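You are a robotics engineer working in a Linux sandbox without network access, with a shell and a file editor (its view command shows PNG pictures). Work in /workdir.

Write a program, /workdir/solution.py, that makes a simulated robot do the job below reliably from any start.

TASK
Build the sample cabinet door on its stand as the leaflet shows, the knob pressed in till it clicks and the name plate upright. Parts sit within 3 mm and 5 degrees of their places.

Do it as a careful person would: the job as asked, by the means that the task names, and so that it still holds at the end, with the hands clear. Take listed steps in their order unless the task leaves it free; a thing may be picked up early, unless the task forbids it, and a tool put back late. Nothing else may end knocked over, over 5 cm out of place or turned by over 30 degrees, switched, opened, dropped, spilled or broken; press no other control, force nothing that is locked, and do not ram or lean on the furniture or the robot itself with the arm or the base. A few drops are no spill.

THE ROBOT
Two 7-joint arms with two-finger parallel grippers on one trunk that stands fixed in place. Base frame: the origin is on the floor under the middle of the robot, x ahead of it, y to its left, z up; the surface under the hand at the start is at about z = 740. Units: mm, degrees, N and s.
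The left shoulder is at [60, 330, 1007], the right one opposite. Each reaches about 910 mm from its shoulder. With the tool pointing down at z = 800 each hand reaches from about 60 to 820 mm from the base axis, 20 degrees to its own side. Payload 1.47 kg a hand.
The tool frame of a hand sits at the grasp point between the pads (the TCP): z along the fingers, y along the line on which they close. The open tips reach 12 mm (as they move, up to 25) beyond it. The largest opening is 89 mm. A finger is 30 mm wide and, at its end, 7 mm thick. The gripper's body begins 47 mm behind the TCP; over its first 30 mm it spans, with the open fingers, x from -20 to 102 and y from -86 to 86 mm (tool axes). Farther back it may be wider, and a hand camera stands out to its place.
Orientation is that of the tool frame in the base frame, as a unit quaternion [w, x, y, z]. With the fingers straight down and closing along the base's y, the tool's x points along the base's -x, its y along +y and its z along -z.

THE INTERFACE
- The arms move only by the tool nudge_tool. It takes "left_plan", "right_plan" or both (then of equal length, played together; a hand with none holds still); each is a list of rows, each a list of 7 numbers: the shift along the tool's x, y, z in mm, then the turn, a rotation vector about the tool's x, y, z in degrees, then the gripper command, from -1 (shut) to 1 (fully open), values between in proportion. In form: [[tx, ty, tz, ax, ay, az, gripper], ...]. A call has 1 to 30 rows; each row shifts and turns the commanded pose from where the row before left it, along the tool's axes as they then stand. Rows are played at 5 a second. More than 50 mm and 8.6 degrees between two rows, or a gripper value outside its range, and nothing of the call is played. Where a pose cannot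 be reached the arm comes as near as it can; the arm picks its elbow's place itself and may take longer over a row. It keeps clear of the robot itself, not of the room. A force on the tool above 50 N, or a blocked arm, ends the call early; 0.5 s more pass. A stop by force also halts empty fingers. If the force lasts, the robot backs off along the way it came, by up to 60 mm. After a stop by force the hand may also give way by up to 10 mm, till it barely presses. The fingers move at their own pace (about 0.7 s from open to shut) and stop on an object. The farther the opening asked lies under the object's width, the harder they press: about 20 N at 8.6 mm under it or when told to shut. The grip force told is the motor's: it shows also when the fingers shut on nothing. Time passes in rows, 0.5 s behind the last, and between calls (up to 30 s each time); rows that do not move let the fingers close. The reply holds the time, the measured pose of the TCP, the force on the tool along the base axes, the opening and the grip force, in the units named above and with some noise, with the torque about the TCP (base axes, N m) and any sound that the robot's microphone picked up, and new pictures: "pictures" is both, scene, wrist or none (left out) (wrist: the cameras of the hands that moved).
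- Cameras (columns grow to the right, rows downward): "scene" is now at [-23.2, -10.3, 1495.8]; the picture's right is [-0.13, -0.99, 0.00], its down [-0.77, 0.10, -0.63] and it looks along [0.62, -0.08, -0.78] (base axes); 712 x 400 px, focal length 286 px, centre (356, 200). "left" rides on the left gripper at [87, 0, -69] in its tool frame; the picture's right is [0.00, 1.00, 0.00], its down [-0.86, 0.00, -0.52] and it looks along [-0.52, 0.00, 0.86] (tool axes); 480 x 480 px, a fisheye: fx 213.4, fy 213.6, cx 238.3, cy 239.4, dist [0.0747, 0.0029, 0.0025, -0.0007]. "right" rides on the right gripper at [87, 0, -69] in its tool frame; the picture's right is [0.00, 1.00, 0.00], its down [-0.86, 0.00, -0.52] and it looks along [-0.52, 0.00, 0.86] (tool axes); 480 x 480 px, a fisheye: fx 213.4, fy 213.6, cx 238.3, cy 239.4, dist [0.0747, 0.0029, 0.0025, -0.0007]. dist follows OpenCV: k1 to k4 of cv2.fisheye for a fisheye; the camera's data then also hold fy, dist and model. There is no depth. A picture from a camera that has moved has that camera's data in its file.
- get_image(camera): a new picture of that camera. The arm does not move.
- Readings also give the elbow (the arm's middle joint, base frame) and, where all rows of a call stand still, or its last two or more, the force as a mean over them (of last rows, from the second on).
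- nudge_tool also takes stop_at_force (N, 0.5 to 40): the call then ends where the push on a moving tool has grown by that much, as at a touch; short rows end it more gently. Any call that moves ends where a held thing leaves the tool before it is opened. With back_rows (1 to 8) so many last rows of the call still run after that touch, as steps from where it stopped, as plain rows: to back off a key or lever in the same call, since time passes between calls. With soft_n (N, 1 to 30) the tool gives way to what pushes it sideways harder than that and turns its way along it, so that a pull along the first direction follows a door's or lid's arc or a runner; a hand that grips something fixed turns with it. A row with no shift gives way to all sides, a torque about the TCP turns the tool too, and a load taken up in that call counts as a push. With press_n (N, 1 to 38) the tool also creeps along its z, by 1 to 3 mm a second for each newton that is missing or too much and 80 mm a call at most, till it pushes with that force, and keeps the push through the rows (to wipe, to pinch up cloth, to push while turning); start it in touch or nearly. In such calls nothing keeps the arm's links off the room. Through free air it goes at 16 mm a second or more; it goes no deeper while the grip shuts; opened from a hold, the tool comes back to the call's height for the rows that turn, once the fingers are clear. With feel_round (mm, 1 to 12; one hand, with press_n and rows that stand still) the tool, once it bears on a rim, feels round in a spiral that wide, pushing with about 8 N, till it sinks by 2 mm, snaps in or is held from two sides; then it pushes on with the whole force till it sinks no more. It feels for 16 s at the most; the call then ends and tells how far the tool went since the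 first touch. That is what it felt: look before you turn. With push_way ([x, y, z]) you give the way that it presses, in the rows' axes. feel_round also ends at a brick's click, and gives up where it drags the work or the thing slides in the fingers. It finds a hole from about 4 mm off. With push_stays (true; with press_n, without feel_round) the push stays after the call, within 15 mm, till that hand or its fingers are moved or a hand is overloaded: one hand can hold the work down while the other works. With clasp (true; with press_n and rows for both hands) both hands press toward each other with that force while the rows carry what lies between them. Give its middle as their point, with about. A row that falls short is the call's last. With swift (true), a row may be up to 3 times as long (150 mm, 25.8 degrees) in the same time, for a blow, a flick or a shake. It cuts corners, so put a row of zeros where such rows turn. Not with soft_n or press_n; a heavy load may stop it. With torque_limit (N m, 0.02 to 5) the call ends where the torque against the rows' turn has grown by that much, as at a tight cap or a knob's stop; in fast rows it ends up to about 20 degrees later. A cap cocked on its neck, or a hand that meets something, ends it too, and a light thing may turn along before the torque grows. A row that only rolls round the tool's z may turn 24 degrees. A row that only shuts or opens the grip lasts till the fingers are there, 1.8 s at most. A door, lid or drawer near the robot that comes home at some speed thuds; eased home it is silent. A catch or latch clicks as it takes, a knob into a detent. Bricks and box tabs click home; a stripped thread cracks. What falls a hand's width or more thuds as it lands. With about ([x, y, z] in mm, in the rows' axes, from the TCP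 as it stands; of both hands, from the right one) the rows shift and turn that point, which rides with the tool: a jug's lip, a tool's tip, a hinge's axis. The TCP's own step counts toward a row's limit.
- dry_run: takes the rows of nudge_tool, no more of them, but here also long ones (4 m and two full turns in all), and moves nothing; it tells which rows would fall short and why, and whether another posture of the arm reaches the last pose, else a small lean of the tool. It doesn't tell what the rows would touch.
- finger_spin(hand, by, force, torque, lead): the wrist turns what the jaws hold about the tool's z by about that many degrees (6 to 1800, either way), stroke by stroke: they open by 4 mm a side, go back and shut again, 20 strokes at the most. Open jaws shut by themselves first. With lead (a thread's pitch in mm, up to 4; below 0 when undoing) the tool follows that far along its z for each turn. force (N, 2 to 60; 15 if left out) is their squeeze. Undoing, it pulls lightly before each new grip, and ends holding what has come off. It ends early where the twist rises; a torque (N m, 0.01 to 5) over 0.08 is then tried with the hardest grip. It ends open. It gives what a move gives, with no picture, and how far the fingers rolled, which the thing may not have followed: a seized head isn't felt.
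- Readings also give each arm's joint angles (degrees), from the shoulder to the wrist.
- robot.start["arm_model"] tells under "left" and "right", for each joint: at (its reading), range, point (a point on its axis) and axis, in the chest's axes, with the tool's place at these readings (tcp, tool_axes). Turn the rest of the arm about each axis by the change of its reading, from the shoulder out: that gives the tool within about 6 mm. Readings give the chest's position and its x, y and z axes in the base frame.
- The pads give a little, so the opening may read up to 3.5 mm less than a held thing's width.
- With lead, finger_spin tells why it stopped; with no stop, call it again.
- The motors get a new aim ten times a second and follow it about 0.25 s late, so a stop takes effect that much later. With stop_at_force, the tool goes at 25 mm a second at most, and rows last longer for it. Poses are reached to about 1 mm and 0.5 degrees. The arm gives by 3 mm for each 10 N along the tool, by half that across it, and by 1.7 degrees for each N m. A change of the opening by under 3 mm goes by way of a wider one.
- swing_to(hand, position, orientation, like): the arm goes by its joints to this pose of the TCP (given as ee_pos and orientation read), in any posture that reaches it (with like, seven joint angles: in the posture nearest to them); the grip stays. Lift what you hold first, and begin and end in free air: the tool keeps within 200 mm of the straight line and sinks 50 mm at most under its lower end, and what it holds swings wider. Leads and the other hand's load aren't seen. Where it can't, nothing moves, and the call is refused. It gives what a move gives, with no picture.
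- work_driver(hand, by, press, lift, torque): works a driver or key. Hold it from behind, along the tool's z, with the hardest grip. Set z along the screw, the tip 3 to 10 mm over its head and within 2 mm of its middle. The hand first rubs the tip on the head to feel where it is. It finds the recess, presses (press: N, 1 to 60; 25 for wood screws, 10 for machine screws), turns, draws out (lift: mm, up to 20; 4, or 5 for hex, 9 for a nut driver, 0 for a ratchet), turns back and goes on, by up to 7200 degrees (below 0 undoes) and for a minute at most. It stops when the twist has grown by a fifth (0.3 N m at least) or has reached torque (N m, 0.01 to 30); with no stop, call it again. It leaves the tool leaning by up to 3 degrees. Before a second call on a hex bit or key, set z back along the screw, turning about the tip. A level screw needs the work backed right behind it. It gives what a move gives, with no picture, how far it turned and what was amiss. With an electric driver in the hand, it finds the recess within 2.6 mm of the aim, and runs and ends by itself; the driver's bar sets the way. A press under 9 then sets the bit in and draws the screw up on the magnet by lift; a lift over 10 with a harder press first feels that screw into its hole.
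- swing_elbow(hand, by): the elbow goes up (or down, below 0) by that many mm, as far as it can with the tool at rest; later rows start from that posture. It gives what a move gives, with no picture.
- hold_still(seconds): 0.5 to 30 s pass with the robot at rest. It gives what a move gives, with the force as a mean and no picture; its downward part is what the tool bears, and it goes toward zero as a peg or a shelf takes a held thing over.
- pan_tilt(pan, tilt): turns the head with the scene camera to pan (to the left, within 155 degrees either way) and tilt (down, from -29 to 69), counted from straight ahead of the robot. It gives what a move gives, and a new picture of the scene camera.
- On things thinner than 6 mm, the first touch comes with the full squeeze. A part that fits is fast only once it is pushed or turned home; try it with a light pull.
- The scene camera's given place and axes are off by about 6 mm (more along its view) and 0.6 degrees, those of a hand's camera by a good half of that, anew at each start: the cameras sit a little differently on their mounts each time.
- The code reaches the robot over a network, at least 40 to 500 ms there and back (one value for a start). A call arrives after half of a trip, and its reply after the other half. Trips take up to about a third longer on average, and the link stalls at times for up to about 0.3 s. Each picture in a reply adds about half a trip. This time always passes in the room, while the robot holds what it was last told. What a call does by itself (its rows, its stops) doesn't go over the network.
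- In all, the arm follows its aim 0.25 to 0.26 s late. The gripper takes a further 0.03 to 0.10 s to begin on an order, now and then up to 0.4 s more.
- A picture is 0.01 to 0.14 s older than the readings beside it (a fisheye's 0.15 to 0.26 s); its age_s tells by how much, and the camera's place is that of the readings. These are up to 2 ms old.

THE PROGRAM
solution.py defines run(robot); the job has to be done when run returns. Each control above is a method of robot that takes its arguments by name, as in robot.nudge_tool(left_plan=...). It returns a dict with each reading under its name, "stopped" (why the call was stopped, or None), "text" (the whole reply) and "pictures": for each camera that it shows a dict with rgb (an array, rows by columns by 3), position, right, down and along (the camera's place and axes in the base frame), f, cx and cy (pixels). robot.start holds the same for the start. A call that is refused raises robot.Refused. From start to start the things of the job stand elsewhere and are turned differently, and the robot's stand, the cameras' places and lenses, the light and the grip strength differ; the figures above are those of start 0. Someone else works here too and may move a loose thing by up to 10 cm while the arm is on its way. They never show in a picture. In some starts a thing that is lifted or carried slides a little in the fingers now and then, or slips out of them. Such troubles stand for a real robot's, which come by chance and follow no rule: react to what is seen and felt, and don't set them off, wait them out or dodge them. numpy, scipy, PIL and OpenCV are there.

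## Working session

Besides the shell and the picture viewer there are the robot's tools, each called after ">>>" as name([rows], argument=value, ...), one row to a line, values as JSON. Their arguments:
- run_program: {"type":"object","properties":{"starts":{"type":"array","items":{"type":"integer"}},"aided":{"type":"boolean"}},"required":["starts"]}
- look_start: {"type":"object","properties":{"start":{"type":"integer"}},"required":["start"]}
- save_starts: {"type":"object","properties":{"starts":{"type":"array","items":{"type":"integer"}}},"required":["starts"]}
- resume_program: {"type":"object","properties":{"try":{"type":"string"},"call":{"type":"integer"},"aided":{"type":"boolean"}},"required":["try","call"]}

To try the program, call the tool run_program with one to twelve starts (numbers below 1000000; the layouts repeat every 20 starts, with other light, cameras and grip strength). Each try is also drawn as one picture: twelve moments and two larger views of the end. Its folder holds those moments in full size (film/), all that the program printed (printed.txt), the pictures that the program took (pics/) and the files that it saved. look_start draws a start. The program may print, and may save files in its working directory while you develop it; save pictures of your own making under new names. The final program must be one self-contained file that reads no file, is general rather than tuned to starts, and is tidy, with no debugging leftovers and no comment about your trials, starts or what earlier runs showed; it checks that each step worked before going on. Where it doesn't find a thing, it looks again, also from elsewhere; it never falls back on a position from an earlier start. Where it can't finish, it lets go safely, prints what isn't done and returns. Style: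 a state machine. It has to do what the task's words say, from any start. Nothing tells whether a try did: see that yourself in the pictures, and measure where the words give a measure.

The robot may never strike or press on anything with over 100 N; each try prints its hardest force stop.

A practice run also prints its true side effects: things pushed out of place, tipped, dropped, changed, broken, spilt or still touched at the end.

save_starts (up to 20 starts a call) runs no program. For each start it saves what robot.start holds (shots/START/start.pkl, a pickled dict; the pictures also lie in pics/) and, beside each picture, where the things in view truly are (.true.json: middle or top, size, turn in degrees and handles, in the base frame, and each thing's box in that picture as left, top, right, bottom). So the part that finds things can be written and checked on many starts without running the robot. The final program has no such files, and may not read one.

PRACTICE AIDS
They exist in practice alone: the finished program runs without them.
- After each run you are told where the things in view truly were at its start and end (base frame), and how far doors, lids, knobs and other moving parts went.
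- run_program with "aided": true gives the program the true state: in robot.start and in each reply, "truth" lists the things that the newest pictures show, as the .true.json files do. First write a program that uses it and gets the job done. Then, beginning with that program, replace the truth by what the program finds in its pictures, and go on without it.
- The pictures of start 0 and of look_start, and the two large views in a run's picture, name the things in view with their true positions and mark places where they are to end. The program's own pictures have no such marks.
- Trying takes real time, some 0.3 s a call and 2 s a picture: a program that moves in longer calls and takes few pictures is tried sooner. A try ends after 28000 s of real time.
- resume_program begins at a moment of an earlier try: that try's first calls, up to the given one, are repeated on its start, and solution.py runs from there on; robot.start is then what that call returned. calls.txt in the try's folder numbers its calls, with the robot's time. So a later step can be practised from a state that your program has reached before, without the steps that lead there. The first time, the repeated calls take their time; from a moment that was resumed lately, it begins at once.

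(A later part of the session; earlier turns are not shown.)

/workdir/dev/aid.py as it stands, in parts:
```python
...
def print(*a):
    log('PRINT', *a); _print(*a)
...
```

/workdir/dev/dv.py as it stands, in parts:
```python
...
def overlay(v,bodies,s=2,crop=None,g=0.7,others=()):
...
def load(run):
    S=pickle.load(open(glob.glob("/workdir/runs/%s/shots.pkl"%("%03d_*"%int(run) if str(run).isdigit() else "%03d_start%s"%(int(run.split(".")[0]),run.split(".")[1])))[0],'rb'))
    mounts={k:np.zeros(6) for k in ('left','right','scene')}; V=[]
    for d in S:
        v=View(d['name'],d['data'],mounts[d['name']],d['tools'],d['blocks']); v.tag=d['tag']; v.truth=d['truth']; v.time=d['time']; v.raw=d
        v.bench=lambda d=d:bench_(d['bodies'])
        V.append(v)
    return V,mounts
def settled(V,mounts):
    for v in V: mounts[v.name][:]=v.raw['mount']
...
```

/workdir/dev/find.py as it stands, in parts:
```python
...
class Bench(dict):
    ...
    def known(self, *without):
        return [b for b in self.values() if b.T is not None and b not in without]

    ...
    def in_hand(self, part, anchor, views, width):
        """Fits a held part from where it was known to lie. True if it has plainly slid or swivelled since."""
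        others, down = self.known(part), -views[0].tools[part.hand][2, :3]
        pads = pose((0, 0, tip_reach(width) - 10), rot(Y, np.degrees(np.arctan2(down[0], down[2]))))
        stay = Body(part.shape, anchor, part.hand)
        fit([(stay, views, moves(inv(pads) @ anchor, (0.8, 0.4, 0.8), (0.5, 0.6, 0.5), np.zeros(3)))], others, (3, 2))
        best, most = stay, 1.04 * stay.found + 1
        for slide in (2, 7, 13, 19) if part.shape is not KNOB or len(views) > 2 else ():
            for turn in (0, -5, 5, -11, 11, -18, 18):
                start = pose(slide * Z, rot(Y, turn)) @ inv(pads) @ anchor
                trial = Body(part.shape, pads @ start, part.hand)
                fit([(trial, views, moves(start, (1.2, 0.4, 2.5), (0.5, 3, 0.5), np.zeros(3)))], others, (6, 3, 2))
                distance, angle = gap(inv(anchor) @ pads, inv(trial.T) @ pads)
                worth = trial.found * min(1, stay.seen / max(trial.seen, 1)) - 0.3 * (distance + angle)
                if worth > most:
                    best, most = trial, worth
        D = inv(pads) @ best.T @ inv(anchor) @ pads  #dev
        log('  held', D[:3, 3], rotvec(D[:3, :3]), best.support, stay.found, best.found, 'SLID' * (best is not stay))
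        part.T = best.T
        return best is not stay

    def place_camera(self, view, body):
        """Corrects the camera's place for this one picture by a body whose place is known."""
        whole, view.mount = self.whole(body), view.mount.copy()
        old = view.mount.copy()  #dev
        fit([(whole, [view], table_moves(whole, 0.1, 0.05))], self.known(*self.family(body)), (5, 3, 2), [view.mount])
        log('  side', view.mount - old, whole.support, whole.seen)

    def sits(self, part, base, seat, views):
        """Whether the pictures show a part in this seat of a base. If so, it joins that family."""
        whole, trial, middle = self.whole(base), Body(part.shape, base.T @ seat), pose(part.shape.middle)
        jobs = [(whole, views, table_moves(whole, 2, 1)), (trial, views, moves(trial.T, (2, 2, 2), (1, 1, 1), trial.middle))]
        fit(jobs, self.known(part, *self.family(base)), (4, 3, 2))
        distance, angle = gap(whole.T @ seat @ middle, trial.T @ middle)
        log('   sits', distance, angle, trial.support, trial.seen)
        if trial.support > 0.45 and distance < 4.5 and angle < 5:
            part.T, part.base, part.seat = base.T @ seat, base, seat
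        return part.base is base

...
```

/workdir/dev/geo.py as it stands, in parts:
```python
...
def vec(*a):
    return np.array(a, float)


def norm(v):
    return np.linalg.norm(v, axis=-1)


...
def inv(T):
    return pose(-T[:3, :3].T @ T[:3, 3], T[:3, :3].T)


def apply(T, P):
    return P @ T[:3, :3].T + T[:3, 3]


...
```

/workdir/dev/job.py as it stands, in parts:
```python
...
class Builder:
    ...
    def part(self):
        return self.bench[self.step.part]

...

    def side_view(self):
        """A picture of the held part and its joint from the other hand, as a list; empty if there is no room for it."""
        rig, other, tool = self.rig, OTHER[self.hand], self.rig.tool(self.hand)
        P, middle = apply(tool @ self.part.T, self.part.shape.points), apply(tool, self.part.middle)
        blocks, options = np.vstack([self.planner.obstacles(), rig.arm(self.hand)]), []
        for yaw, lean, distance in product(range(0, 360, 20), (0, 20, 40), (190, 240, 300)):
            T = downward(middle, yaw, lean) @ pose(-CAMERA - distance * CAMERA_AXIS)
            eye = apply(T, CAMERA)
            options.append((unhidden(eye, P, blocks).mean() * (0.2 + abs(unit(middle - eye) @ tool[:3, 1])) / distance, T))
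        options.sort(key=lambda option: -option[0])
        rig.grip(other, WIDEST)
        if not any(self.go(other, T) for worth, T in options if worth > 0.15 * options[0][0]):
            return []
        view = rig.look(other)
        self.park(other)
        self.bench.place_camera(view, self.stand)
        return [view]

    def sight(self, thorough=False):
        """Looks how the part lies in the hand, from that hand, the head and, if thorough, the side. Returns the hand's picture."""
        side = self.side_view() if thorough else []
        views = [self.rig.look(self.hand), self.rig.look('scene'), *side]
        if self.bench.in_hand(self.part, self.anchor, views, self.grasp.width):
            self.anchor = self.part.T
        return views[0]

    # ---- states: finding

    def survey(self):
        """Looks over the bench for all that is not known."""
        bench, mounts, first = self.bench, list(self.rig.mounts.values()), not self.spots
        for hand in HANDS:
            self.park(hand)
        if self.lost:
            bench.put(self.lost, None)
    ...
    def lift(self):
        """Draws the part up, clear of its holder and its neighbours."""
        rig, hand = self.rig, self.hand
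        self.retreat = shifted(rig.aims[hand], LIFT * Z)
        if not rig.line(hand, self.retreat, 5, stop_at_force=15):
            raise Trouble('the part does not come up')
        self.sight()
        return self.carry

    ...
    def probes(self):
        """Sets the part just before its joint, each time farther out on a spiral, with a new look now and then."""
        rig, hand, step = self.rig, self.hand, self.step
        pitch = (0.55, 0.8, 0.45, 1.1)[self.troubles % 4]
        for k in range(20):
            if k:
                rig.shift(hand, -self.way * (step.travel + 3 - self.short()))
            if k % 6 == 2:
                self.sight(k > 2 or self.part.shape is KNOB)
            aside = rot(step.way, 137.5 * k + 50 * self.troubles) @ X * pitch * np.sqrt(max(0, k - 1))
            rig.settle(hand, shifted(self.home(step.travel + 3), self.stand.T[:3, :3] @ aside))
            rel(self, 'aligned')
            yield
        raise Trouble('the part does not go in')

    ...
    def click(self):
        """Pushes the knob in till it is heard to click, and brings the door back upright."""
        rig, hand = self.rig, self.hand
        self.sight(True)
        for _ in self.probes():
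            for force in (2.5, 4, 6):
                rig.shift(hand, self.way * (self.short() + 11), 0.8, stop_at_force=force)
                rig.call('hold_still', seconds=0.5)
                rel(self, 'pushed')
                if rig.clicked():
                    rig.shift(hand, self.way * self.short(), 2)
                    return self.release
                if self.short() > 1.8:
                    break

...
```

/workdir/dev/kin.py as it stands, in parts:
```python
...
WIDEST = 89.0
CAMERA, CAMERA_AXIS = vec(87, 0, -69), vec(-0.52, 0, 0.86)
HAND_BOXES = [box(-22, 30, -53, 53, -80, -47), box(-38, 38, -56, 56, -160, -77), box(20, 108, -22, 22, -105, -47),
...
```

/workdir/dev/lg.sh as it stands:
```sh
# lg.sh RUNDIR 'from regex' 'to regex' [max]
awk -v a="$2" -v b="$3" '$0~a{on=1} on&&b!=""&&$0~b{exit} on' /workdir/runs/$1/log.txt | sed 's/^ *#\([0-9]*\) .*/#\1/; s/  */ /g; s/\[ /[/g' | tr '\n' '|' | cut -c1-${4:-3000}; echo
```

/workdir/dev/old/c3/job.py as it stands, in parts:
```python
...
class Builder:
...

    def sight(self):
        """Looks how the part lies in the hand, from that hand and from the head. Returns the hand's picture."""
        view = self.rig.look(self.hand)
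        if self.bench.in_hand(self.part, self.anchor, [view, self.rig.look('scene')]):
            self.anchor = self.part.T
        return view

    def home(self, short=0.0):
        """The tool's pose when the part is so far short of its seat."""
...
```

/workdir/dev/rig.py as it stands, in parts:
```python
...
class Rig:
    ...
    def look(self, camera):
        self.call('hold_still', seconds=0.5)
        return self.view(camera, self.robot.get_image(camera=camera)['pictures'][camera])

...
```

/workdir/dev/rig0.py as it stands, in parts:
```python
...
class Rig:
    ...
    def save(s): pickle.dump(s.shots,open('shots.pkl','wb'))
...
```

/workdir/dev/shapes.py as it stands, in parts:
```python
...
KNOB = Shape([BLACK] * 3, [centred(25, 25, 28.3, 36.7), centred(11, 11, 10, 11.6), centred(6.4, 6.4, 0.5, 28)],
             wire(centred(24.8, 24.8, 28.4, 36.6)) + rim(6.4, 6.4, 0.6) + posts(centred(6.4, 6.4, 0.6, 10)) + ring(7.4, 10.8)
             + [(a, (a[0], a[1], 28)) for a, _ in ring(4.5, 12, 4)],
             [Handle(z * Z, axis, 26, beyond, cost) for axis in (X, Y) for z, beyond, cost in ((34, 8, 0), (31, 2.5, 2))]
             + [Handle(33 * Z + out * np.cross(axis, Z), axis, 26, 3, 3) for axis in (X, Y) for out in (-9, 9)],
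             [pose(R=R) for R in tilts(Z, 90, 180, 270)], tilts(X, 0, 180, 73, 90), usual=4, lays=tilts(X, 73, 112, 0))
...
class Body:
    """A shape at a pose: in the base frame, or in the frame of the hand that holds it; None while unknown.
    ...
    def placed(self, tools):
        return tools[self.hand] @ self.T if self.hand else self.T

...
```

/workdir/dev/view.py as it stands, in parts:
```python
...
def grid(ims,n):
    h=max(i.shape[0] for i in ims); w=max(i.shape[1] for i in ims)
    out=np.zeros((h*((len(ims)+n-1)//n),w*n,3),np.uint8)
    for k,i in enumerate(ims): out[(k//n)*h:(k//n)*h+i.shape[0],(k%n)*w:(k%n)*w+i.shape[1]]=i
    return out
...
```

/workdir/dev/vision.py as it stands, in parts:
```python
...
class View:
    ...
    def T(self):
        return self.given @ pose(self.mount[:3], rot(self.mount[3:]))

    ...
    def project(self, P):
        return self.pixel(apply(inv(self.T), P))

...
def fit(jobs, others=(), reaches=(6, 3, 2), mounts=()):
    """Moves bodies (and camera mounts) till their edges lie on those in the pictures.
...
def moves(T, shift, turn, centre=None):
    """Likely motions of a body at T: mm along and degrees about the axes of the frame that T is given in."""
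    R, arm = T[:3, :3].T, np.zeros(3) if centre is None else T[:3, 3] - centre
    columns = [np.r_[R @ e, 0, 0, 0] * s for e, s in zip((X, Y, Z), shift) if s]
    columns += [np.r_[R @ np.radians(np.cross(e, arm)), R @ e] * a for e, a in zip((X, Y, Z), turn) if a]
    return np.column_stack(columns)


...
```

```bash
cd /workdir/dev; cat kv.py kw.py sh.py; python3 - <<'E'
from dv import *
V,m=load('26.28')
for k,v in enumerate(V):
    if 66<k<178:
        t=[x for x in v.truth if x['name']=='square knob']; s=[x for x in v.truth if x['name']=='drilled stile']
        if t and v.name!='scene':
            B=v.bench(); b=B['knob']; T=b.placed(v.tools)
            print(k,v.name[0],v.tag.split('/')[-1][:6],t[0]['centre'],t[0]['yaw'],t[0]['tilt'],'est',apply(T,b.shape.middle).round(1) if T is not None else None, T is not None and T[:3,2].round(2), s and (s[0]['centre'],s[0]['tilt']))
E
```

```text
# kv.py RUN k k k : raw crop and overlay round the knob (or $P)
from dv import *
run=sys.argv[1]; V,m=load(run); settled(V,m); ims=[]; name=os.environ.get('P','knob'); W=int(os.environ.get('W',110)); s=int(os.environ.get('S',2))
rows=[[],[]]
for k in map(int,sys.argv[2:]):
    v=V[k]; B=V[min(k+1,len(V)-1)].bench(); b=B[name]
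    if b.T is None or b.hand!=v.bench()[name].hand: B=v.bench(); b=B[name]
    c=v.project(apply(b.placed(v.tools),b.shape.middle))
    x0,y0=[int(np.clip(c[i]-W/2,0,v.image.shape[1-i]-W))*s for i in (0,1)]
    for r,bs in zip(rows,([],[b])):
        im=overlay(v,bs,s,None,0.55,B.known())[y0:y0+W*s,x0:x0+W*s].copy(); cv2.putText(im,str(k),(4,14),0,0.45,(255,255,0)); r.append(im)
save('/workdir/v.png',grid(rows[0]+rows[1],len(rows[0])))
from dv import *
ims=[]; name=os.environ.get('P','knob'); W=int(os.environ.get('W',90)); s=int(os.environ.get('S',4))
for a in sys.argv[1:]:
    run,k=a.split(':'); V,m=load(run); settled(V,m); v=V[int(k)]; B=v.bench(); b=B[name]
    if not b.hand: B.follow(b,[v]); b=B.last
    t=Track(v,b,B.known(B[name]),2); miss,w,_,_=t.linearise(max(1.5,1.1*t.zoom))
    im=overlay(v,[],s,None,0.55); uv=(v.project(apply(b.placed(v.tools),t.points))+.5)*s-.5
    for p,x in zip(uv,w/t.weight): cv2.circle(im,tuple(int(round(c)) for c in p),1,(int(255*(1-x)),int(255*x),0),-1)
    c=uv.mean(0)/s; x0,y0=[int(np.clip(c[i]-W/2,0,v.image.shape[1-i]-W))*s for i in (0,1)]
    ims.append(im[y0:y0+W*s,x0:x0+W*s]); print(a,w.sum()/t.weight.sum(),np.median(t.strength.max(1)))
save('/workdir/v.png',grid(ims,3))
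from dv import *
run=sys.argv[1]; V,m=load(run); ims=[]; crop=int(os.environ.get('CROP',0)); s=float(os.environ.get('S',1))
for a in sys.argv[2:]:
    k,*names=a.split(':'); k=int(k); v=V[k]; settled(V,m); B=V[min(k+1,len(V)-1)].bench()
    bs=[b for n,b in B.items() if b.T is not None and any(x in n for x in names)]
    im=overlay(v,bs,s,crop or None,others=B.known()) if bs else overlay(v,[],s)
    cv2.putText(im,str(k),(4,16),0,0.5,(255,255,0)); ims.append(im)
save('/workdir/v.png',grid(ims,int(os.environ.get('C',3))))
67 r sight [664.0, -44.0, 758.0] -9.0 0 est [663.6 -45.5 758.1] [0. 0. 1.] ([532.0, -109.0, 856.0], 90)
69 r verify [664.0, -44.0, 758.0] -9.0 0 est [663.6 -45.5 758.1] [0. 0. 1.] ([532.0, -109.0, 856.0], 90)
70 r check_ [664.0, -44.0, 758.0] -9.0 0 est [663.6 -45.5 758.1] [0. 0. 1.] ([532.0, -109.0, 856.0], 90)
71 r check_ [664.0, -44.0, 758.0] -9.0 0 est [664.1 -45.8 758.1] [0. 0. 1.] ([532.0, -109.0, 856.0], 90)
72 r sight [665.0, -44.0, 804.0] -7.0 0 est [664.3 -47.1 803.8] [ 0. -0.  1.] ([532.0, -109.0, 856.0], 90)
74 r sight [478.0, -112.0, 915.0] 88.0 90 est [ 478.2 -112.4  917.5] [-1.    0.03  0.01] ([532.0, -109.0, 856.0], 90)
76 r sight [498.0, -114.0, 915.0] 89.0 90 est [ 498.2 -114.1  917.6] [-1.    0.01 -0.  ] ([532.0, -109.0, 856.0], 90)
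78 l side_v [498.0, -114.0, 915.0] 89.0 90 est [ 498. -114.  918.] [-1.    0.01 -0.  ] ([532.0, -109.0, 856.0], 90)
79 r sight [498.0, -114.0, 914.0] 89.0 90 est [ 498.2 -114.   917.8] [-1.    0.01 -0.  ] ([532.0, -109.0, 856.0], 90)
81 l side_v [501.0, -115.0, 915.0] 89.0 86 est [ 500.8 -114.3  917.7] [-1.    0.01 -0.01] ([532.0, -109.0, 856.0], 90)
82 r sight [501.0, -115.0, 915.0] 89.0 86 est [ 500.8 -114.3  917.7] [-1.    0.01 -0.01] ([532.0, -109.0, 856.0], 90)
84 l side_v [502.0, -114.0, 916.0] 89.0 85 est [ 500.7 -113.3  918.7] [-1.    0.01 -0.  ] ([532.0, -109.0, 856.0], 90)
85 r sight [502.0, -114.0, 916.0] 89.0 85 est [ 500.7 -113.4  918.7] [-1.    0.01 -0.  ] ([532.0, -109.0, 856.0], 90)
87 l side_v [503.0, -117.0, 915.0] 89.0 85 est [ 501.6 -116.6  917.7] [-1.    0.01  0.  ] ([532.0, -109.0, 856.0], 90)
88 r sight [503.0, -117.0, 915.0] 89.0 85 est [ 501.6 -116.6  917.8] [-1.    0.01  0.  ] ([532.0, -109.0, 856.0], 90)
90 r sight [482.0, -114.0, 915.0] 89.0 84 est [ 478.5 -113.5  917.6] [-1.    0.01 -0.  ] ([532.0, -109.0, 856.0], 90)
92 r sight [502.0, -114.0, 915.0] 90.0 84 est [ 497.9 -114.2  917.6] [-1.  0.  0.] ([532.0, -109.0, 856.0], 90)
94 l side_v [502.0, -114.0, 915.0] 90.0 84 est [ 497.9 -113.9  917.4] [-1.  0.  0.] ([532.0, -109.0, 856.0], 90)
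95 r sight [502.0, -114.0, 915.0] 90.0 84 est [ 497.9 -114.   917.4] [-1.  0.  0.] ([532.0, -109.0, 856.0], 90)
97 l side_v [505.0, -115.0, 915.0] 90.0 85 est [ 500.6 -114.7  918.1] [-1.  0. -0.] ([533.0, -109.0, 856.0], 90)
98 r sight [505.0, -115.0, 915.0] 90.0 85 est [ 500.6 -114.5  917.9] [-1.  0. -0.] ([533.0, -109.0, 856.0], 90)
100 l side_v [505.0, -115.0, 917.0] 90.0 84 est [ 501.1 -115.1  919.4] [-1.    0.01  0.01] ([533.0, -109.0, 856.0], 90)
101 r sight [505.0, -115.0, 917.0] 90.0 84 est [ 501.2 -115.1  919.3] [-1.    0.01  0.01] ([533.0, -109.0, 856.0], 90)
103 l side_v [505.0, -115.0, 913.0] 90.0 84 est [ 501.2 -115.1  915.9] [-1.    0.    0.01] ([533.0, -109.0, 856.0], 90)
104 r sight [505.0, -115.0, 913.0] 90.0 84 est [ 501.3 -115.1  915.9] [-1.    0.    0.01] ([533.0, -109.0, 856.0], 90)
106 r sight [312.0, -48.0, 771.0] -135.0 67 est [313.6 -50.2 774.4] [ 0.68 -0.68  0.3 ] ([532.0, -109.0, 856.0], 90)
108 r close_ [313.0, -47.0, 750.0] -135.0 73 est [313.7 -49.3 749.1] [ 0.68 -0.68  0.29] ([532.0, -109.0, 856.0], 90)
109 r close_ [313.0, -47.0, 750.0] -135.0 73 est [313.7 -49.3 749.1] [ 0.68 -0.68  0.29] ([532.0, -109.0, 856.0], 90)
110 r check_ [313.0, -47.0, 750.0] -135.0 73 est [312.9 -48.3 749.1] [ 0.68 -0.67  0.29] ([532.0, -109.0, 856.0], 90)
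111 r check_ [313.0, -47.0, 750.0] -135.0 73 est [311.5 -48.3 749.1] [ 0.68 -0.67  0.29] ([532.0, -109.0, 856.0], 90)
112 r sight [312.0, -48.0, 795.0] -136.0 72 est [310.8 -47.3 793.6] [ 0.67 -0.68  0.29] ([532.0, -109.0, 856.0], 90)
114 r sight [477.0, -114.0, 918.0] 89.0 89 est [ 478.1 -113.9  917.8] [-1.    0.01 -0.  ] ([532.0, -109.0, 856.0], 90)
116 r sight [497.0, -115.0, 917.0] 89.0 89 est [ 497.4 -114.7  917.4] [-1.    0.01  0.  ] ([532.0, -109.0, 856.0], 90)
118 l side_v [497.0, -115.0, 917.0] 89.0 89 est [ 497.6 -114.6  917.2] [-1.    0.01  0.01] ([532.0, -109.0, 856.0], 90)
119 r sight [497.0, -115.0, 917.0] 89.0 89 est [ 497.8 -114.4  917.1] [-1.    0.01  0.01] ([532.0, -109.0, 856.0], 90)
121 l side_v [500.0, -113.0, 916.0] 90.0 78 est [ 501.2 -113.5  917.3] [-1.  0. -0.] ([532.0, -109.0, 856.0], 90)
122 r sight [500.0, -113.0, 916.0] 90.0 78 est [ 501.2 -113.4  917.3] [-1.  0. -0.] ([532.0, -109.0, 856.0], 90)
124 l side_v [500.0, -118.0, 914.0] 90.0 78 est [ 500.9 -117.5  915.7] [-1.    0.01 -0.  ] ([532.0, -109.0, 856.0], 90)
125 r sight [500.0, -118.0, 914.0] 90.0 78 est [ 500.9 -117.5  915.7] [-1.    0.01 -0.  ] ([532.0, -109.0, 856.0], 90)
127 l side_v [500.0, -110.0, 915.0] 89.0 78 est [ 500.8 -110.1  915.9] [-1.    0.01 -0.01] ([532.0, -109.0, 856.0], 90)
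128 r sight [500.0, -110.0, 915.0] 89.0 78 est [ 500.8 -110.1  915.9] [-1.    0.01 -0.01] ([532.0, -109.0, 856.0], 90)
130 r sight [476.0, -117.0, 918.0] 178.0 90 est [ 478.5 -113.5  917.7] [-1.    0.01 -0.  ] ([532.0, -109.0, 856.0], 90)
132 r sight [495.0, -118.0, 918.0] 177.0 90 est [ 496.9 -114.7  917.6] [-1.    0.02 -0.  ] ([532.0, -109.0, 856.0], 90)
134 l side_v [495.0, -118.0, 918.0] 177.0 90 est [ 497.  -114.8  917.5] [-1.  0.  0.] ([532.0, -109.0, 856.0], 90)
135 r sight [495.0, -118.0, 918.0] 177.0 90 est [ 497.  -114.8  917.5] [-1.  0.  0.] ([532.0, -109.0, 856.0], 90)
137 l side_v [499.0, -116.0, 917.0] 148.0 90 est [ 500.2 -116.   916.9] [-1.    0.01  0.  ] ([532.0, -109.0, 856.0], 90)
138 r sight [499.0, -116.0, 917.0] 147.0 90 est [ 500.1 -115.9  916.9] [-1.    0.01  0.  ] ([532.0, -109.0, 856.0], 90)
140 l side_v [500.0, -115.0, 915.0] -119.0 90 est [ 501.3 -115.5  914.9] [-1.  0. -0.] ([532.0, -109.0, 856.0], 90)
141 r sight [500.0, -115.0, 915.0] -119.0 90 est [ 501.3 -115.5  914.9] [-1.  0. -0.] ([532.0, -109.0, 856.0], 90)
143 l side_v [500.0, -113.0, 917.0] -147.0 90 est [ 500.6 -113.6  916.6] [-1.    0.01 -0.  ] ([532.0, -109.0, 856.0], 90)
144 r sight [500.0, -113.0, 917.0] -146.0 90 est [ 500.6 -113.6  916.6] [-1.    0.01 -0.  ] ([532.0, -109.0, 856.0], 90)
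146 r sight [478.0, -114.0, 917.0] -40.0 90 est [ 478.5 -114.8  917.5] [-1.    0.01  0.  ] ([532.0, -109.0, 856.0], 90)
148 r sight [496.0, -115.0, 917.0] -39.0 90 est [ 497.4 -114.9  916.9] [-1.    0.01  0.  ] ([532.0, -109.0, 856.0], 90)
150 l side_v [496.0, -115.0, 917.0] -38.0 90 est [ 497.5 -115.2  917.4] [-1.    0.01  0.  ] ([532.0, -109.0, 856.0], 90)
151 r sight [496.0, -115.0, 917.0] -37.0 90 est [ 497.4 -115.2  917.4] [-1.    0.01  0.  ] ([532.0, -109.0, 856.0], 90)
153 l side_v [500.0, -114.0, 918.0] -25.0 90 est [ 500.3 -114.3  917.3] [-1.    0.01  0.  ] ([532.0, -109.0, 856.0], 90)
154 r sight [500.0, -114.0, 918.0] -24.0 90 est [ 500.3 -114.1  917.3] [-1.    0.01  0.  ] ([532.0, -109.0, 856.0], 90)
156 l side_v [500.0, -114.0, 916.0] -141.0 90 est [ 500.8 -114.3  916.2] [-1.    0.01 -0.  ] ([532.0, -109.0, 856.0], 90)
157 r sight [500.0, -114.0, 916.0] -141.0 90 est [ 500.8 -114.3  916.2] [-1.    0.01 -0.  ] ([532.0, -109.0, 856.0], 90)
159 l side_v [500.0, -114.0, 921.0] -138.0 90 est [ 501.  -114.2  920.5] [-1.    0.01 -0.  ] ([532.0, -109.0, 856.0], 90)
160 r sight [500.0, -114.0, 921.0] -139.0 90 est [ 501.  -114.2  920.5] [-1.    0.01 -0.  ] ([532.0, -109.0, 856.0], 90)
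162 r sight [314.0, -50.0, 783.0] -135.0 99 est [313.7 -49.4 783.7] [ 0.65 -0.66 -0.38] ([532.0, -109.0, 856.0], 90)
164 r close_ [310.0, -44.0, 750.0] -136.0 73 est [313.7 -49.3 758.4] [ 0.66 -0.66 -0.37] ([532.0, -109.0, 856.0], 90)
165 r close_ [310.0, -44.0, 750.0] -136.0 73 est [313.7 -49.3 758.4] [ 0.66 -0.66 -0.37] ([532.0, -109.0, 856.0], 90)
166 r check_ [310.0, -44.0, 750.0] -136.0 73 est [309.  -45.2 749.1] [ 0.67 -0.68  0.29] ([532.0, -109.0, 856.0], 90)
167 r check_ [310.0, -44.0, 750.0] -136.0 73 est [308.6 -44.9 749.1] [ 0.67 -0.69  0.29] ([532.0, -109.0, 856.0], 90)
168 r sight [308.0, -45.0, 794.0] -135.0 73 est [307.7 -44.6 793.9] [ 0.68 -0.68  0.29] ([532.0, -109.0, 856.0], 90)
170 r sight [478.0, -115.0, 918.0] 89.0 89 est [ 478.9 -114.5  917.9] [-1.    0.01  0.  ] ([532.0, -109.0, 856.0], 90)
172 r sight [498.0, -114.0, 917.0] 89.0 89 est [ 498.1 -114.   917.4] [-1.    0.01 -0.  ] ([532.0, -109.0, 856.0], 90)
174 l side_v [498.0, -113.0, 917.0] 89.0 89 est [ 498.  -113.7  917.2] [-1.    0.02  0.  ] ([532.0, -109.0, 856.0], 90)
175 r sight [498.0, -113.0, 917.0] 89.0 89 est [ 498.  -113.7  917.2] [-1.    0.02  0.  ] ([532.0, -109.0, 856.0], 90)
177 r verify [515.0, -114.0, 917.0] 89.0 90 est [ 513.6 -114.1  917.5] [-1.    0.01  0.  ] ([532.0, -109.0, 856.0], 90)
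```

```bash
cd /workdir/dev; S=2 W=120 python3 kv.py 26.28 70 71 72 76 78 116 118
```

```text
(no output)
```

View /workdir/v.png

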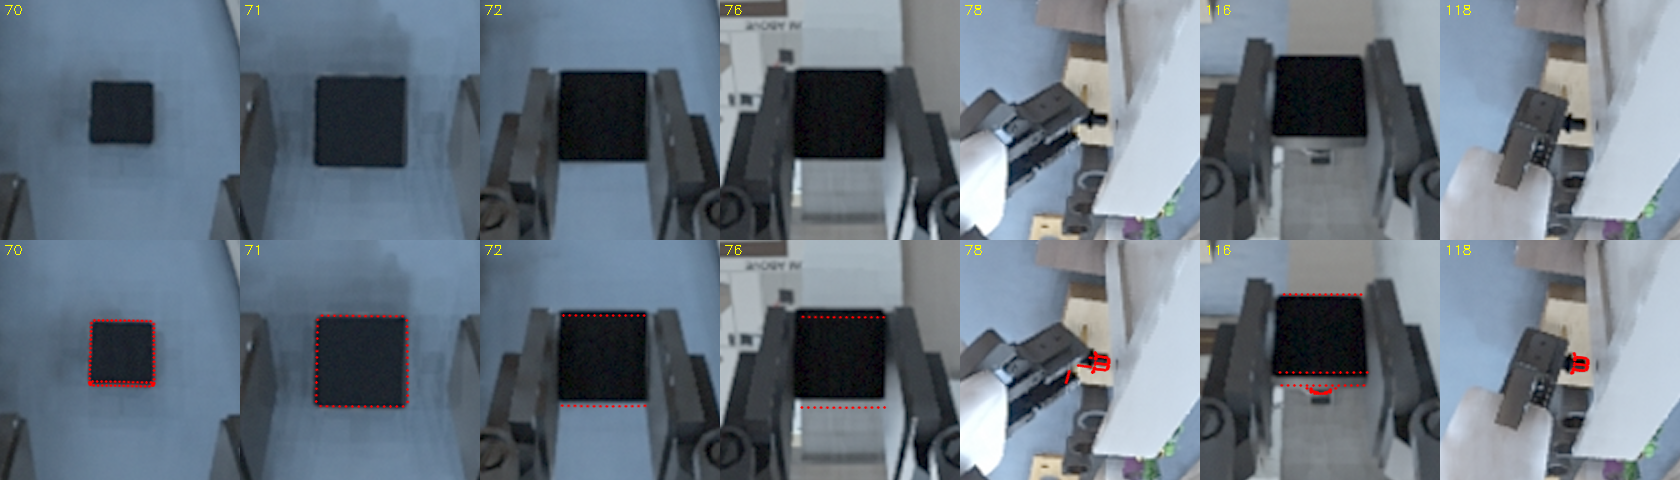

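```bash
cd /workdir/dev; cat > t16.py <<'E'
# true in-hand offset of the knob against the pose assumed at the grasp, and the estimate used
from dv import *
for run in sys.argv[1:]:
  V,m=load(run); settled(V,m)
  for k,v in enumerate(V[:-2]):
    if not (v.tag.endswith('sight') and v.name!='scene' and V[k+1].name=='scene'): continue
    B=v.bench(); b=B['knob']
    if not b.hand: continue
    if 'lift' in v.tag: anchor=b.T; n=0; print('\n',run,'axis',anchor[:3,2].round(1)[[0,2]],end=': ')
    n+=1
    if n>6: continue
    T=v.tools[b.hand]; c=[t for t in v.truth+V[k+1].truth if t['name']=='square knob']
    e=V[k+2].bench()['knob']
    f=lambda A:'(%.1f %.1f %+.0f)'%(*(T[:3,:3].T@(apply(T@A,b.shape.middle)-c[0]['centre']))[[0,2]],np.degrees(np.arccos(.99999*(T@A)[2,2]))-c[0]['tilt'])
    if c: print('#%d'%k,f(anchor),'e'+f(e.T) if e.hand and n>2 else '',end='; ')
E
python3 t16.py 23.20 23.26 23.34 24.21 24.32 24.34 24.35 26.27 26.28 26.29 26.30 26.33 26.36
```

```text
 23.20 axis [ 0.7 -0.7]: #80 (0.6 1.0 +0) ; #82 (1.4 -1.0 +2) ; #84 (1.5 -1.1 +2) e(-2.5 0.7 +2); #86 (0.9 -1.0 +2) ; 
 23.26 axis [-0.5 -0.9]: #72 (-2.1 1.0 +0) ; #74 (-2.5 0.7 +0) ; #76 (-2.6 1.0 -0) e(-0.9 1.5 -0); #78 (-2.1 0.9 +0) ; 
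 23.34 axis [-1.  -0.3]: #96 (0.3 0.1 +0) ; #98 (0.7 -2.5 +4) ; #100 (-0.0 -2.8 +4) e(-4.6 4.3 +3); #102 (0.0 -2.3 +4) e(-4.8 4.5 +4); #104 (-0.1 -1.9 +4) e(-5.0 4.9 +3); #106 (0.4 -1.9 +4) e(-4.4 4.8 +3); 
 23.34 axis [-1.  -0.3]: #116 (0.2 0.5 +0) ; #118 (1.8 -11.7 +15) ; #120 (2.0 -11.5 +15) e(1.9 -11.5 +15); #122 (2.0 -11.8 +16) e(1.9 -11.7 +16); #124 (2.2 -11.5 +16) e(2.1 -11.4 +16); #126 (2.8 -12.1 +16) e(2.7 -12.0 +16); 
 24.21 axis [ 0.9 -0.5]: #102 (-0.4 0.3 +0) ; #104 (-0.8 0.5 -0) ; #106 (-0.7 0.8 -0) e(0.1 0.1 +0); #109 (-0.8 0.8 -0) e(0.0 0.2 +0); #112 (-0.5 0.7 -0) ; 
 24.32 axis [-0.  1.]: #96 (-0.3 0.6 -0) ; #98 (-0.2 1.0 +0) ; 
 24.32 axis [ 1.  -0.3]: #104 (-2.5 0.5 -0) ; #106 (-2.3 0.2 -0) ; #108 (-2.3 0.2 +0) e(-1.6 0.3 -0); #111 (-2.5 0.1 +0) ; 
 24.34 axis [ 1.  -0.3]: #118 (-0.5 0.8 +0) ; #120 (-0.6 0.8 +0) ; #122 (-0.7 0.7 +0) e(-0.6 -0.1 +0); #125 (-0.6 0.8 +0) ; 
 24.35 axis [-0.5 -0.9]: #97 (-0.0 0.3 -1) ; #99 (1.0 0.3 -0) ; #101 (0.6 -0.1 +0) e(1.4 -0.0 +0); #104 (0.6 -0.1 +0) ; 
 26.27 axis [ 0.7 -0.7]: #23 (0.3 0.3 -1) ; #25 (-0.1 0.6 +1) ; 
 26.27 axis [ 1.  -0.3]: #90 (-1.7 1.5 +0) ; #92 (-2.1 0.8 -0) ; #94 (-1.9 0.8 -0) e(-0.8 1.1 +0); #97 (-1.8 0.6 -0) ; 
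 26.28 axis [ 0.7 -0.7]: #72 (-2.4 -2.1 +0) ; #74 (-2.5 -2.0 -0) ; #76 (-2.2 -2.0 +0) e(-2.3 -2.0 +0); #79 (-2.9 -2.5 +0) e(-1.1 -3.1 +5); #82 (-3.3 -1.6 -0) e(-1.2 -2.4 +4); #85 (-2.8 -2.1 +0) e(-0.4 -3.0 +5); 
 26.28 axis [ 1.  -0.3]: #112 (-1.4 1.3 +1) ; #114 (-1.5 1.1 +1) ; #116 (-0.8 0.5 +0) e(-0.6 0.0 +1); #119 (-1.0 0.7 +0) e(-0.9 -1.1 +12); #122 (-1.4 0.6 +0) e(-1.5 -1.5 +12); #125 (-0.9 0.4 +0) e(-0.7 -1.5 +12); 
 26.28 axis [ 1.  -0.3]: #168 (-0.5 0.0 -0) ; #170 (-1.2 1.0 +1) ; #172 (-0.4 0.3 +1) e(-0.1 -0.2 +1); #175 (-0.3 0.3 +1) ; 
 26.29 axis [-0.5 -0.9]: #23 (-0.1 0.2 +0) ; #25 (-0.1 0.2 -0) ; 
 26.29 axis [ 1.  -0.3]: #90 (-2.8 0.3 -0) ; #92 (-2.7 0.1 -0) ; #94 (-2.9 0.3 +0) e(-2.3 0.1 +0); #97 (-3.0 0.2 +0) ; 
 26.30 axis [-0.5 -0.9]: #72 (1.1 -0.4 -1) ; #74 (1.0 0.0 +0) ; #76 (0.4 -0.5 +0) e(0.9 -0.4 -0); #79 (0.3 -0.6 +0) e(1.0 -0.3 -0); #82 (0.9 -0.5 -0) e(1.3 -0.4 -1); #85 (1.2 -0.0 -1) ; 
 26.33 axis [ 0.7 -0.7]: #77 (-0.9 0.5 +0) ; #79 (-1.0 0.9 +0) ; #81 (-1.3 0.6 +0) e(-0.5 -0.2 +0); #84 (-1.3 0.6 +0) ; 
 26.36 axis [ 0. -1.]: #17 (-2.0 0.9 +0) ; #19 (-2.2 0.4 -1) ; 
 26.36 axis [-0.5 -0.9]: #84 (1.5 0.1 +0) ; #86 (0.4 -0.3 -0) ; #88 (1.1 -0.8 +0) e(0.6 -1.4 +0); #91 (0.8 -0.6 +0) ; 
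```

```bash
cd /workdir/dev; cat > kz.py <<'E'
from dv import *
rows=[[],[]]; W=int(os.environ.get('W',44)); s=int(os.environ.get('S',5))
for a in sys.argv[1:]:
    run,k=a.split(':'); V,m=load(run); settled(V,m); v=V[int(k)]; B=v.bench(); b=B['knob']
    if 'side' in v.tag: B.place_camera(v,B['stand'])
    c=v.project(apply(b.placed(v.tools),vec(0,0,15))); print(a,norm(v.T[:3,3]-apply(b.placed(v.tools),vec(0,0,15))))
    x0,y0=[int(np.clip(c[i]-W/2,0,v.image.shape[1-i]-W))*s for i in (0,1)]
    for r,bs in zip(rows,([],[b])):
        im=overlay(v,bs,s,None,0.55,B.known())[y0:y0+W*s,x0:x0+W*s].copy(); r.append(im)
save('/workdir/v.png',grid(rows[0]+rows[1],len(rows[0])))
E
python3 kz.py 26.28:78 26.28:118 26.28:174 26.30:78 26.33:83 26.29:96 24.21:108; sh lg.sh 026_start30 '== knob' '== name' 1500
```

```text
  side [-3.   1.4  1.2 -0.1  0.4 -0.2] 0.7 476.36
26.28:78 300.35913837597025
  side [-0.3  0.8  0.  -0.1 -0.1 -0.2] 0.7 472.53
26.28:118 301.3349887264683
  side [-1.5  1.6  0.2 -0.   0.  -0.1] 0.72 471.95
26.28:174 300.7621168703441
  side [-0.2  3.2  1.6  0.4  0.3 -0.3] 0.71 482.83
26.30:78 299.06507294820364
  side [-0.3  2.7 -0.7  0.1  0.3 -0.2] 0.78 303.26
26.33:83 304.3233836744742
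  side [-2.9 -0.8 -3.  -0.1  0.3 -0.2] 0.72 436.08
26.29:96 243.6214385893927
  side [ 0.4  2.3 -2.1  0.3  0.2 -0.1] 0.69 367.38
24.21:108 308.03230693790556
== knob right 26 11.86 lean [30. 60.] 0.0 10 fence 2 t 632.7|#70| seen 1.49 0.05 0.66 53.82|#71| seen 0.28 0.12 0.51 74.36| grip 26.0 27.1|#72|#73| held [-0.1 0. 0.4] [0.2 -0.1 -0.1] 0.54 35.77 35.77 |#74|#75| held [0.2 -0. -0.8] [-0. -0.6 -0.1] 0.66 40.65 40.65 | door [0.5 0.3] 0.46 0.57 419.95|#76|#77| held [0.4 -0. -0.7] [-0. -0.7 -0.1] 0.65 40.37 40.37 | door [-0.2 0. ] -0.08 0.6 380.14|#78| side [-0.2 3.2 1.6 0.4 0.3 -0.3] 0.71 482.83|#79|#80| held [0.6 0. -0.7] [-0. -0.9 -0.1] 0.65 50.04 50.04 | aligned [-0.5 -12.8 0.2] [-0.2, -0.1, -0.5]| pushed [-0.9 -5.6 -0.2] [-1.6, -0.2, 0.4]| aligned [0.2 -13.2 -0.4] [-0.6, 0.1, 0.7]| pushed [0.8 -4.7 0.6] [-0.8, -1.1, 0.8]|#81| side [0.2 2.6 0.6 0.3 0.2 -0.3] 0.7 475.52|#82|#83| held [0.3 0.1 -0.5] [-0. -0.9 -0. ] 0.63 48.66 48.66 | aligned [0.3 -13.3 0.5] [-0.3, -0.3, -0.9]| pushed [0.6 -4.8 0.5] [-0.9, -0.8, 0.3]| aligned [0.1 -13.2 -0.3] [-0.4, 0.1, 0.2]| pushed [0.1 -6. -1.4] [-1.2, 0.6, 0.2]| aligned [-0.9 -12.3 -0. ] [-0.3, 0.4, 0.6]| pushed [-2. -5.6 -0.3] [-1.5, -0.4, -0.3]| aligned [1.4 -12.6 1.7] [0.2, 0.2, -0.2]| pushed [1.5 -3.6 0.9] [0.3, -0.4, -1.1]| aligned [-0.8 -12.9 0. ] [0.2, -2.0, 4.7]| pushed [-0.4 -5.1 0.3] [0.2, 0.2, -0.3]| aligned [-0.7 -12.7 1.1] [-0.2, -0.7, 0.0]| pushed [-0.4 -4. 0.7] [0.8, -1.1, -0.6]|#84| side [6.9 4.2 0.7 0.4 -0.4 -1.4] 0.69 471.92|#85|#86| held [0.2 0.2 -0.6] [-0. -0.7 0.1] 0.58 45.15 45.15 | aligned [1.8 -13.2 -0.8] [0.0, 0.8, -0.2]| pushed [1.2 -5.1 0.5] [-1.5, -1.1, 1.1]| aligned
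```

View /workdir/v.png

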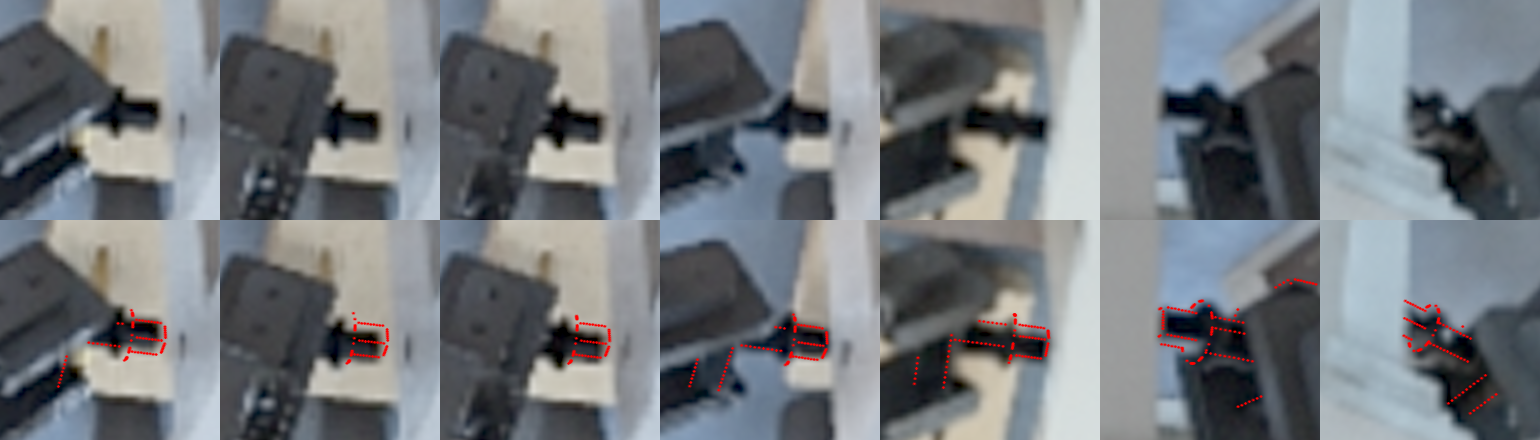

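```bash
cd /workdir/dev; cp job.py old/job_026.py; cp find.py old/find_026.py; python3 - <<'E'
import re
s=open('job.py').read()
a=s.index('    def side_view(self):'); b=s.index('    # ---- states: finding')
s=s[:a]+'''    def sight(self):
        """Looks how the part lies in the hand, from that hand and from the head. Returns the hand's picture."""
        views = [self.rig.look(self.hand), self.rig.look('scene')]
        if self.bench.in_hand(self.part, self.anchor, views, self.grasp.width):
            self.anchor = self.part.T
        return views[0]

'''+s[b:]
s=s.replace("self.sight(k > 2 or self.part.shape is KNOB)","self.sight()").replace("        self.sight(True)\n","")
open('job.py','w').write(s)
s=open('find.py').read()
a=s.index('    def place_camera('); b=s.index('    def sits(')
s=s[:a]+s[b:]
s=s.replace("if part.shape is not KNOB or len(views) > 2 else ():","if part.shape is not KNOB else ():")
s=s.replace('''        fit([(stay, views, moves(inv(pads) @ anchor, (0.8, 0.4, 0.8), (0.5, 0.6, 0.5), np.zeros(3)))], others, (3, 2))
''','''        play, reaches = (2.5, (8, 4, 2)) if part.shape is KNOB else (0.8, (3, 2))
        fit([(stay, views, moves(inv(pads) @ anchor, (play, 0.4, play), (0.5, 0.6, 0.5), np.zeros(3)))], others, reaches)
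''')
open('find.py','w').write(s)
s=open('kin.py').read()
s=s.replace("CAMERA, CAMERA_AXIS = vec(87, 0, -69), vec(-0.52, 0, 0.86)","CAMERA = vec(87, 0, -69)")
open('kin.py','w').write(s)
E
cat > t17.py <<'E'
# replay of the knob's in-hand fit: shift found (tool x,z), support, true error of the peg's tip across its axis
from dv import *
import dv; dv.log=lambda *a:None
for run in sys.argv[1:]:
  V,m=load(run); settled(V,m)
  for k,v in enumerate(V[:-2]):
    if not (v.tag.endswith('sight') and v.name!='scene' and V[k+1].name=='scene'): continue
    B=v.bench(); b=B['knob']
    if not b.hand: continue
    if 'lift' in v.tag: anchor=b.T; n=0; print('\n',run,anchor[:3,2].round(1)[[0,2]],end=': ')
    n+=1
    if n>3: continue
    T=v.tools[b.hand]; c=[t for t in v.truth+V[k+1].truth if t['name']=='square knob']
    B.in_hand(b,anchor,[v,V[k+1]],26); t=Body(b.shape,b.T,b.hand); fit([(t,[v],np.zeros((6,1)))],B.known(b),(2,))
    across=np.cross(Y,anchor[:3,2]); e=lambda A:(T[:3,:3].T@(apply(T@A,b.shape.middle)-c[0]['centre']))@across
    print('#%d'%k,(b.T-anchor)[[0,2],3].round(1),'s%.2f'%t.support,'%.1f>%.1f'%(e(anchor),e(b.T)) if c else '',end='; ')
E
python3 t17.py 23.20 23.26 23.34 24.21 24.32 24.34 24.35 26.27 26.28 26.29 26.30 26.33 26.36
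```

```text
 23.20 [ 0.7 -0.7]: #80 [ 3.  -3.3] s0.92 -1.2>-0.9; #82 [-0.1 -1.9] s0.93 -0.3>1.1; #84 [-0.1 -2.2] s0.93 -0.3>1.3; 
 23.26 [-0.5 -0.9]: #72 [ 1.6 -1.6] s0.59 2.3>0.0; #74 [ 4.1 -2.2] s0.64 2.6>-2.2; #76 [ 3.9 -2.3] s0.63 2.7>-1.9; 
 23.34 [-1.  -0.3]: #96 [ 0.9 -1.7] s0.68 0.0>-1.7; #98 [0.  1.5] s0.68 -2.6>-1.3; #100 [1. 1.] s0.86 -2.7>-1.9; 
 23.34 [-1.  -0.3]: #116 [ 0.8 -2.7] s0.67 0.5>-2.2; #118 [-0.1 -0.9] s0.45 -11.7>-12.5; #120 [-0.6  0.3] s0.00 -11.6>-11.2; 
 24.21 [ 0.9 -0.5]: #102 [ 1.6 -2.1] s0.88 -0.1>0.9; #104 [ 2.9 -3. ] s0.65 -0.0>1.0; #106 [ 2. -2.] s0.88 -0.3>0.4; 
 24.32 [-0.  1.]: #96 [ 1.2 -1.8] s0.79 -0.3>0.9; #98 [ 2.4 -0.8] s0.78 -0.2>2.2; 
 24.32 [ 1.  -0.3]: #104 [ 2.1 -2.4] s0.78 0.2>2.0; #106 [ 3.8 -2.2] s0.80 0.4>1.6; #108 [ 3.5 -2. ] s0.79 0.4>1.6; 
 24.34 [ 1.  -0.3]: #118 [ 2.3 -3.5] s0.81 -0.6>2.1; #120 [ 1.7 -2.7] s0.85 -0.6>1.6; #122 [ 1.5 -2.5] s0.84 -0.5>1.5; 
 24.35 [-0.5 -0.9]: #97 [ 0.4 -1.5] s0.73 0.2>-1.1; #99 [ 1.6 -1. ] s0.71 -0.8>-2.8; #101 [ 1.8 -0.9] s0.68 -0.6>-2.9; 
 26.27 [ 0.7 -0.7]: #23 [ 3.5 -3.2] s0.92 -0.4>-0.6; #25 [ 1.6 -3.6] s0.92 -0.4>1.0; 
 26.27 [ 1.  -0.3]: #90 [ 2.6 -2.3] s0.84 -1.0>0.6; #92 [ 2.3 -1.1] s0.82 -0.2>0.3; #94 [ 1.8 -0.3] s0.85 -0.3>-0.4; 
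 26.28 [ 0.7 -0.7]: #72 [ 4.4 -2.8] s0.92 3.2>2.1; #74 [ 5.4 -1.8] s0.90 3.2>0.6; #76 [ 5.4 -1.7] s0.91 3.0>0.4; 
 26.28 [ 1.  -0.3]: #112 [-2.4  3.2] s0.62 -0.9>-3.4; #114 [-3.5  4.1] s0.73 -0.7>-3.8; #116 [-3.2  3.7] s0.70 -0.3>-3.1; 
 26.28 [ 1.  -0.3]: #168 [-2.2  2.7] s0.57 0.1>-1.9; #170 [-3.   3.6] s0.65 -0.7>-3.4; #172 [-2.8  3.6] s0.65 -0.2>-2.9; 
 26.29 [-0.5 -0.9]: #23 [ 1.2 -2.4] s0.68 0.2>-2.3; #25 [ 0.7 -0.7] s0.69 0.2>-0.9; 
 26.29 [ 1.  -0.3]: #90 [ 1.4 -1. ] s0.76 0.4>1.1; #92 [ 2.3 -1.7] s0.83 0.6>1.7; #94 [ 1.9 -1.8] s0.79 0.5>1.7; 
 26.30 [-0.5 -0.9]: #72 [-0.1  0.6] s0.50 -1.2>-0.9; #74 [ 1.4 -1.1] s0.70 -0.9>-2.9; #76 [ 1.1 -0.5] s0.67 -0.6>-2.0; 
 26.33 [ 0.7 -0.7]: #77 [ 2.8 -3.3] s0.91 0.3>0.6; #79 [ 2.9 -2.6] s0.92 0.1>-0.1; #81 [ 2.3 -2.3] s0.92 0.5>0.5; 
 26.36 [ 0. -1.]: #17 [ 2.  -2.5] s0.88 2.0>-0.1; #19 [ 2.2 -2.4] s0.86 2.2>-0.0; 
 26.36 [-0.5 -0.9]: #84 [-1.5 -1. ] s0.60 -1.3>-0.7; #86 [-0.6 -2.6] s0.64 -0.5>-1.3; #88 [-0.3 -2.6] s0.61 -1.3>-2.4; 
```

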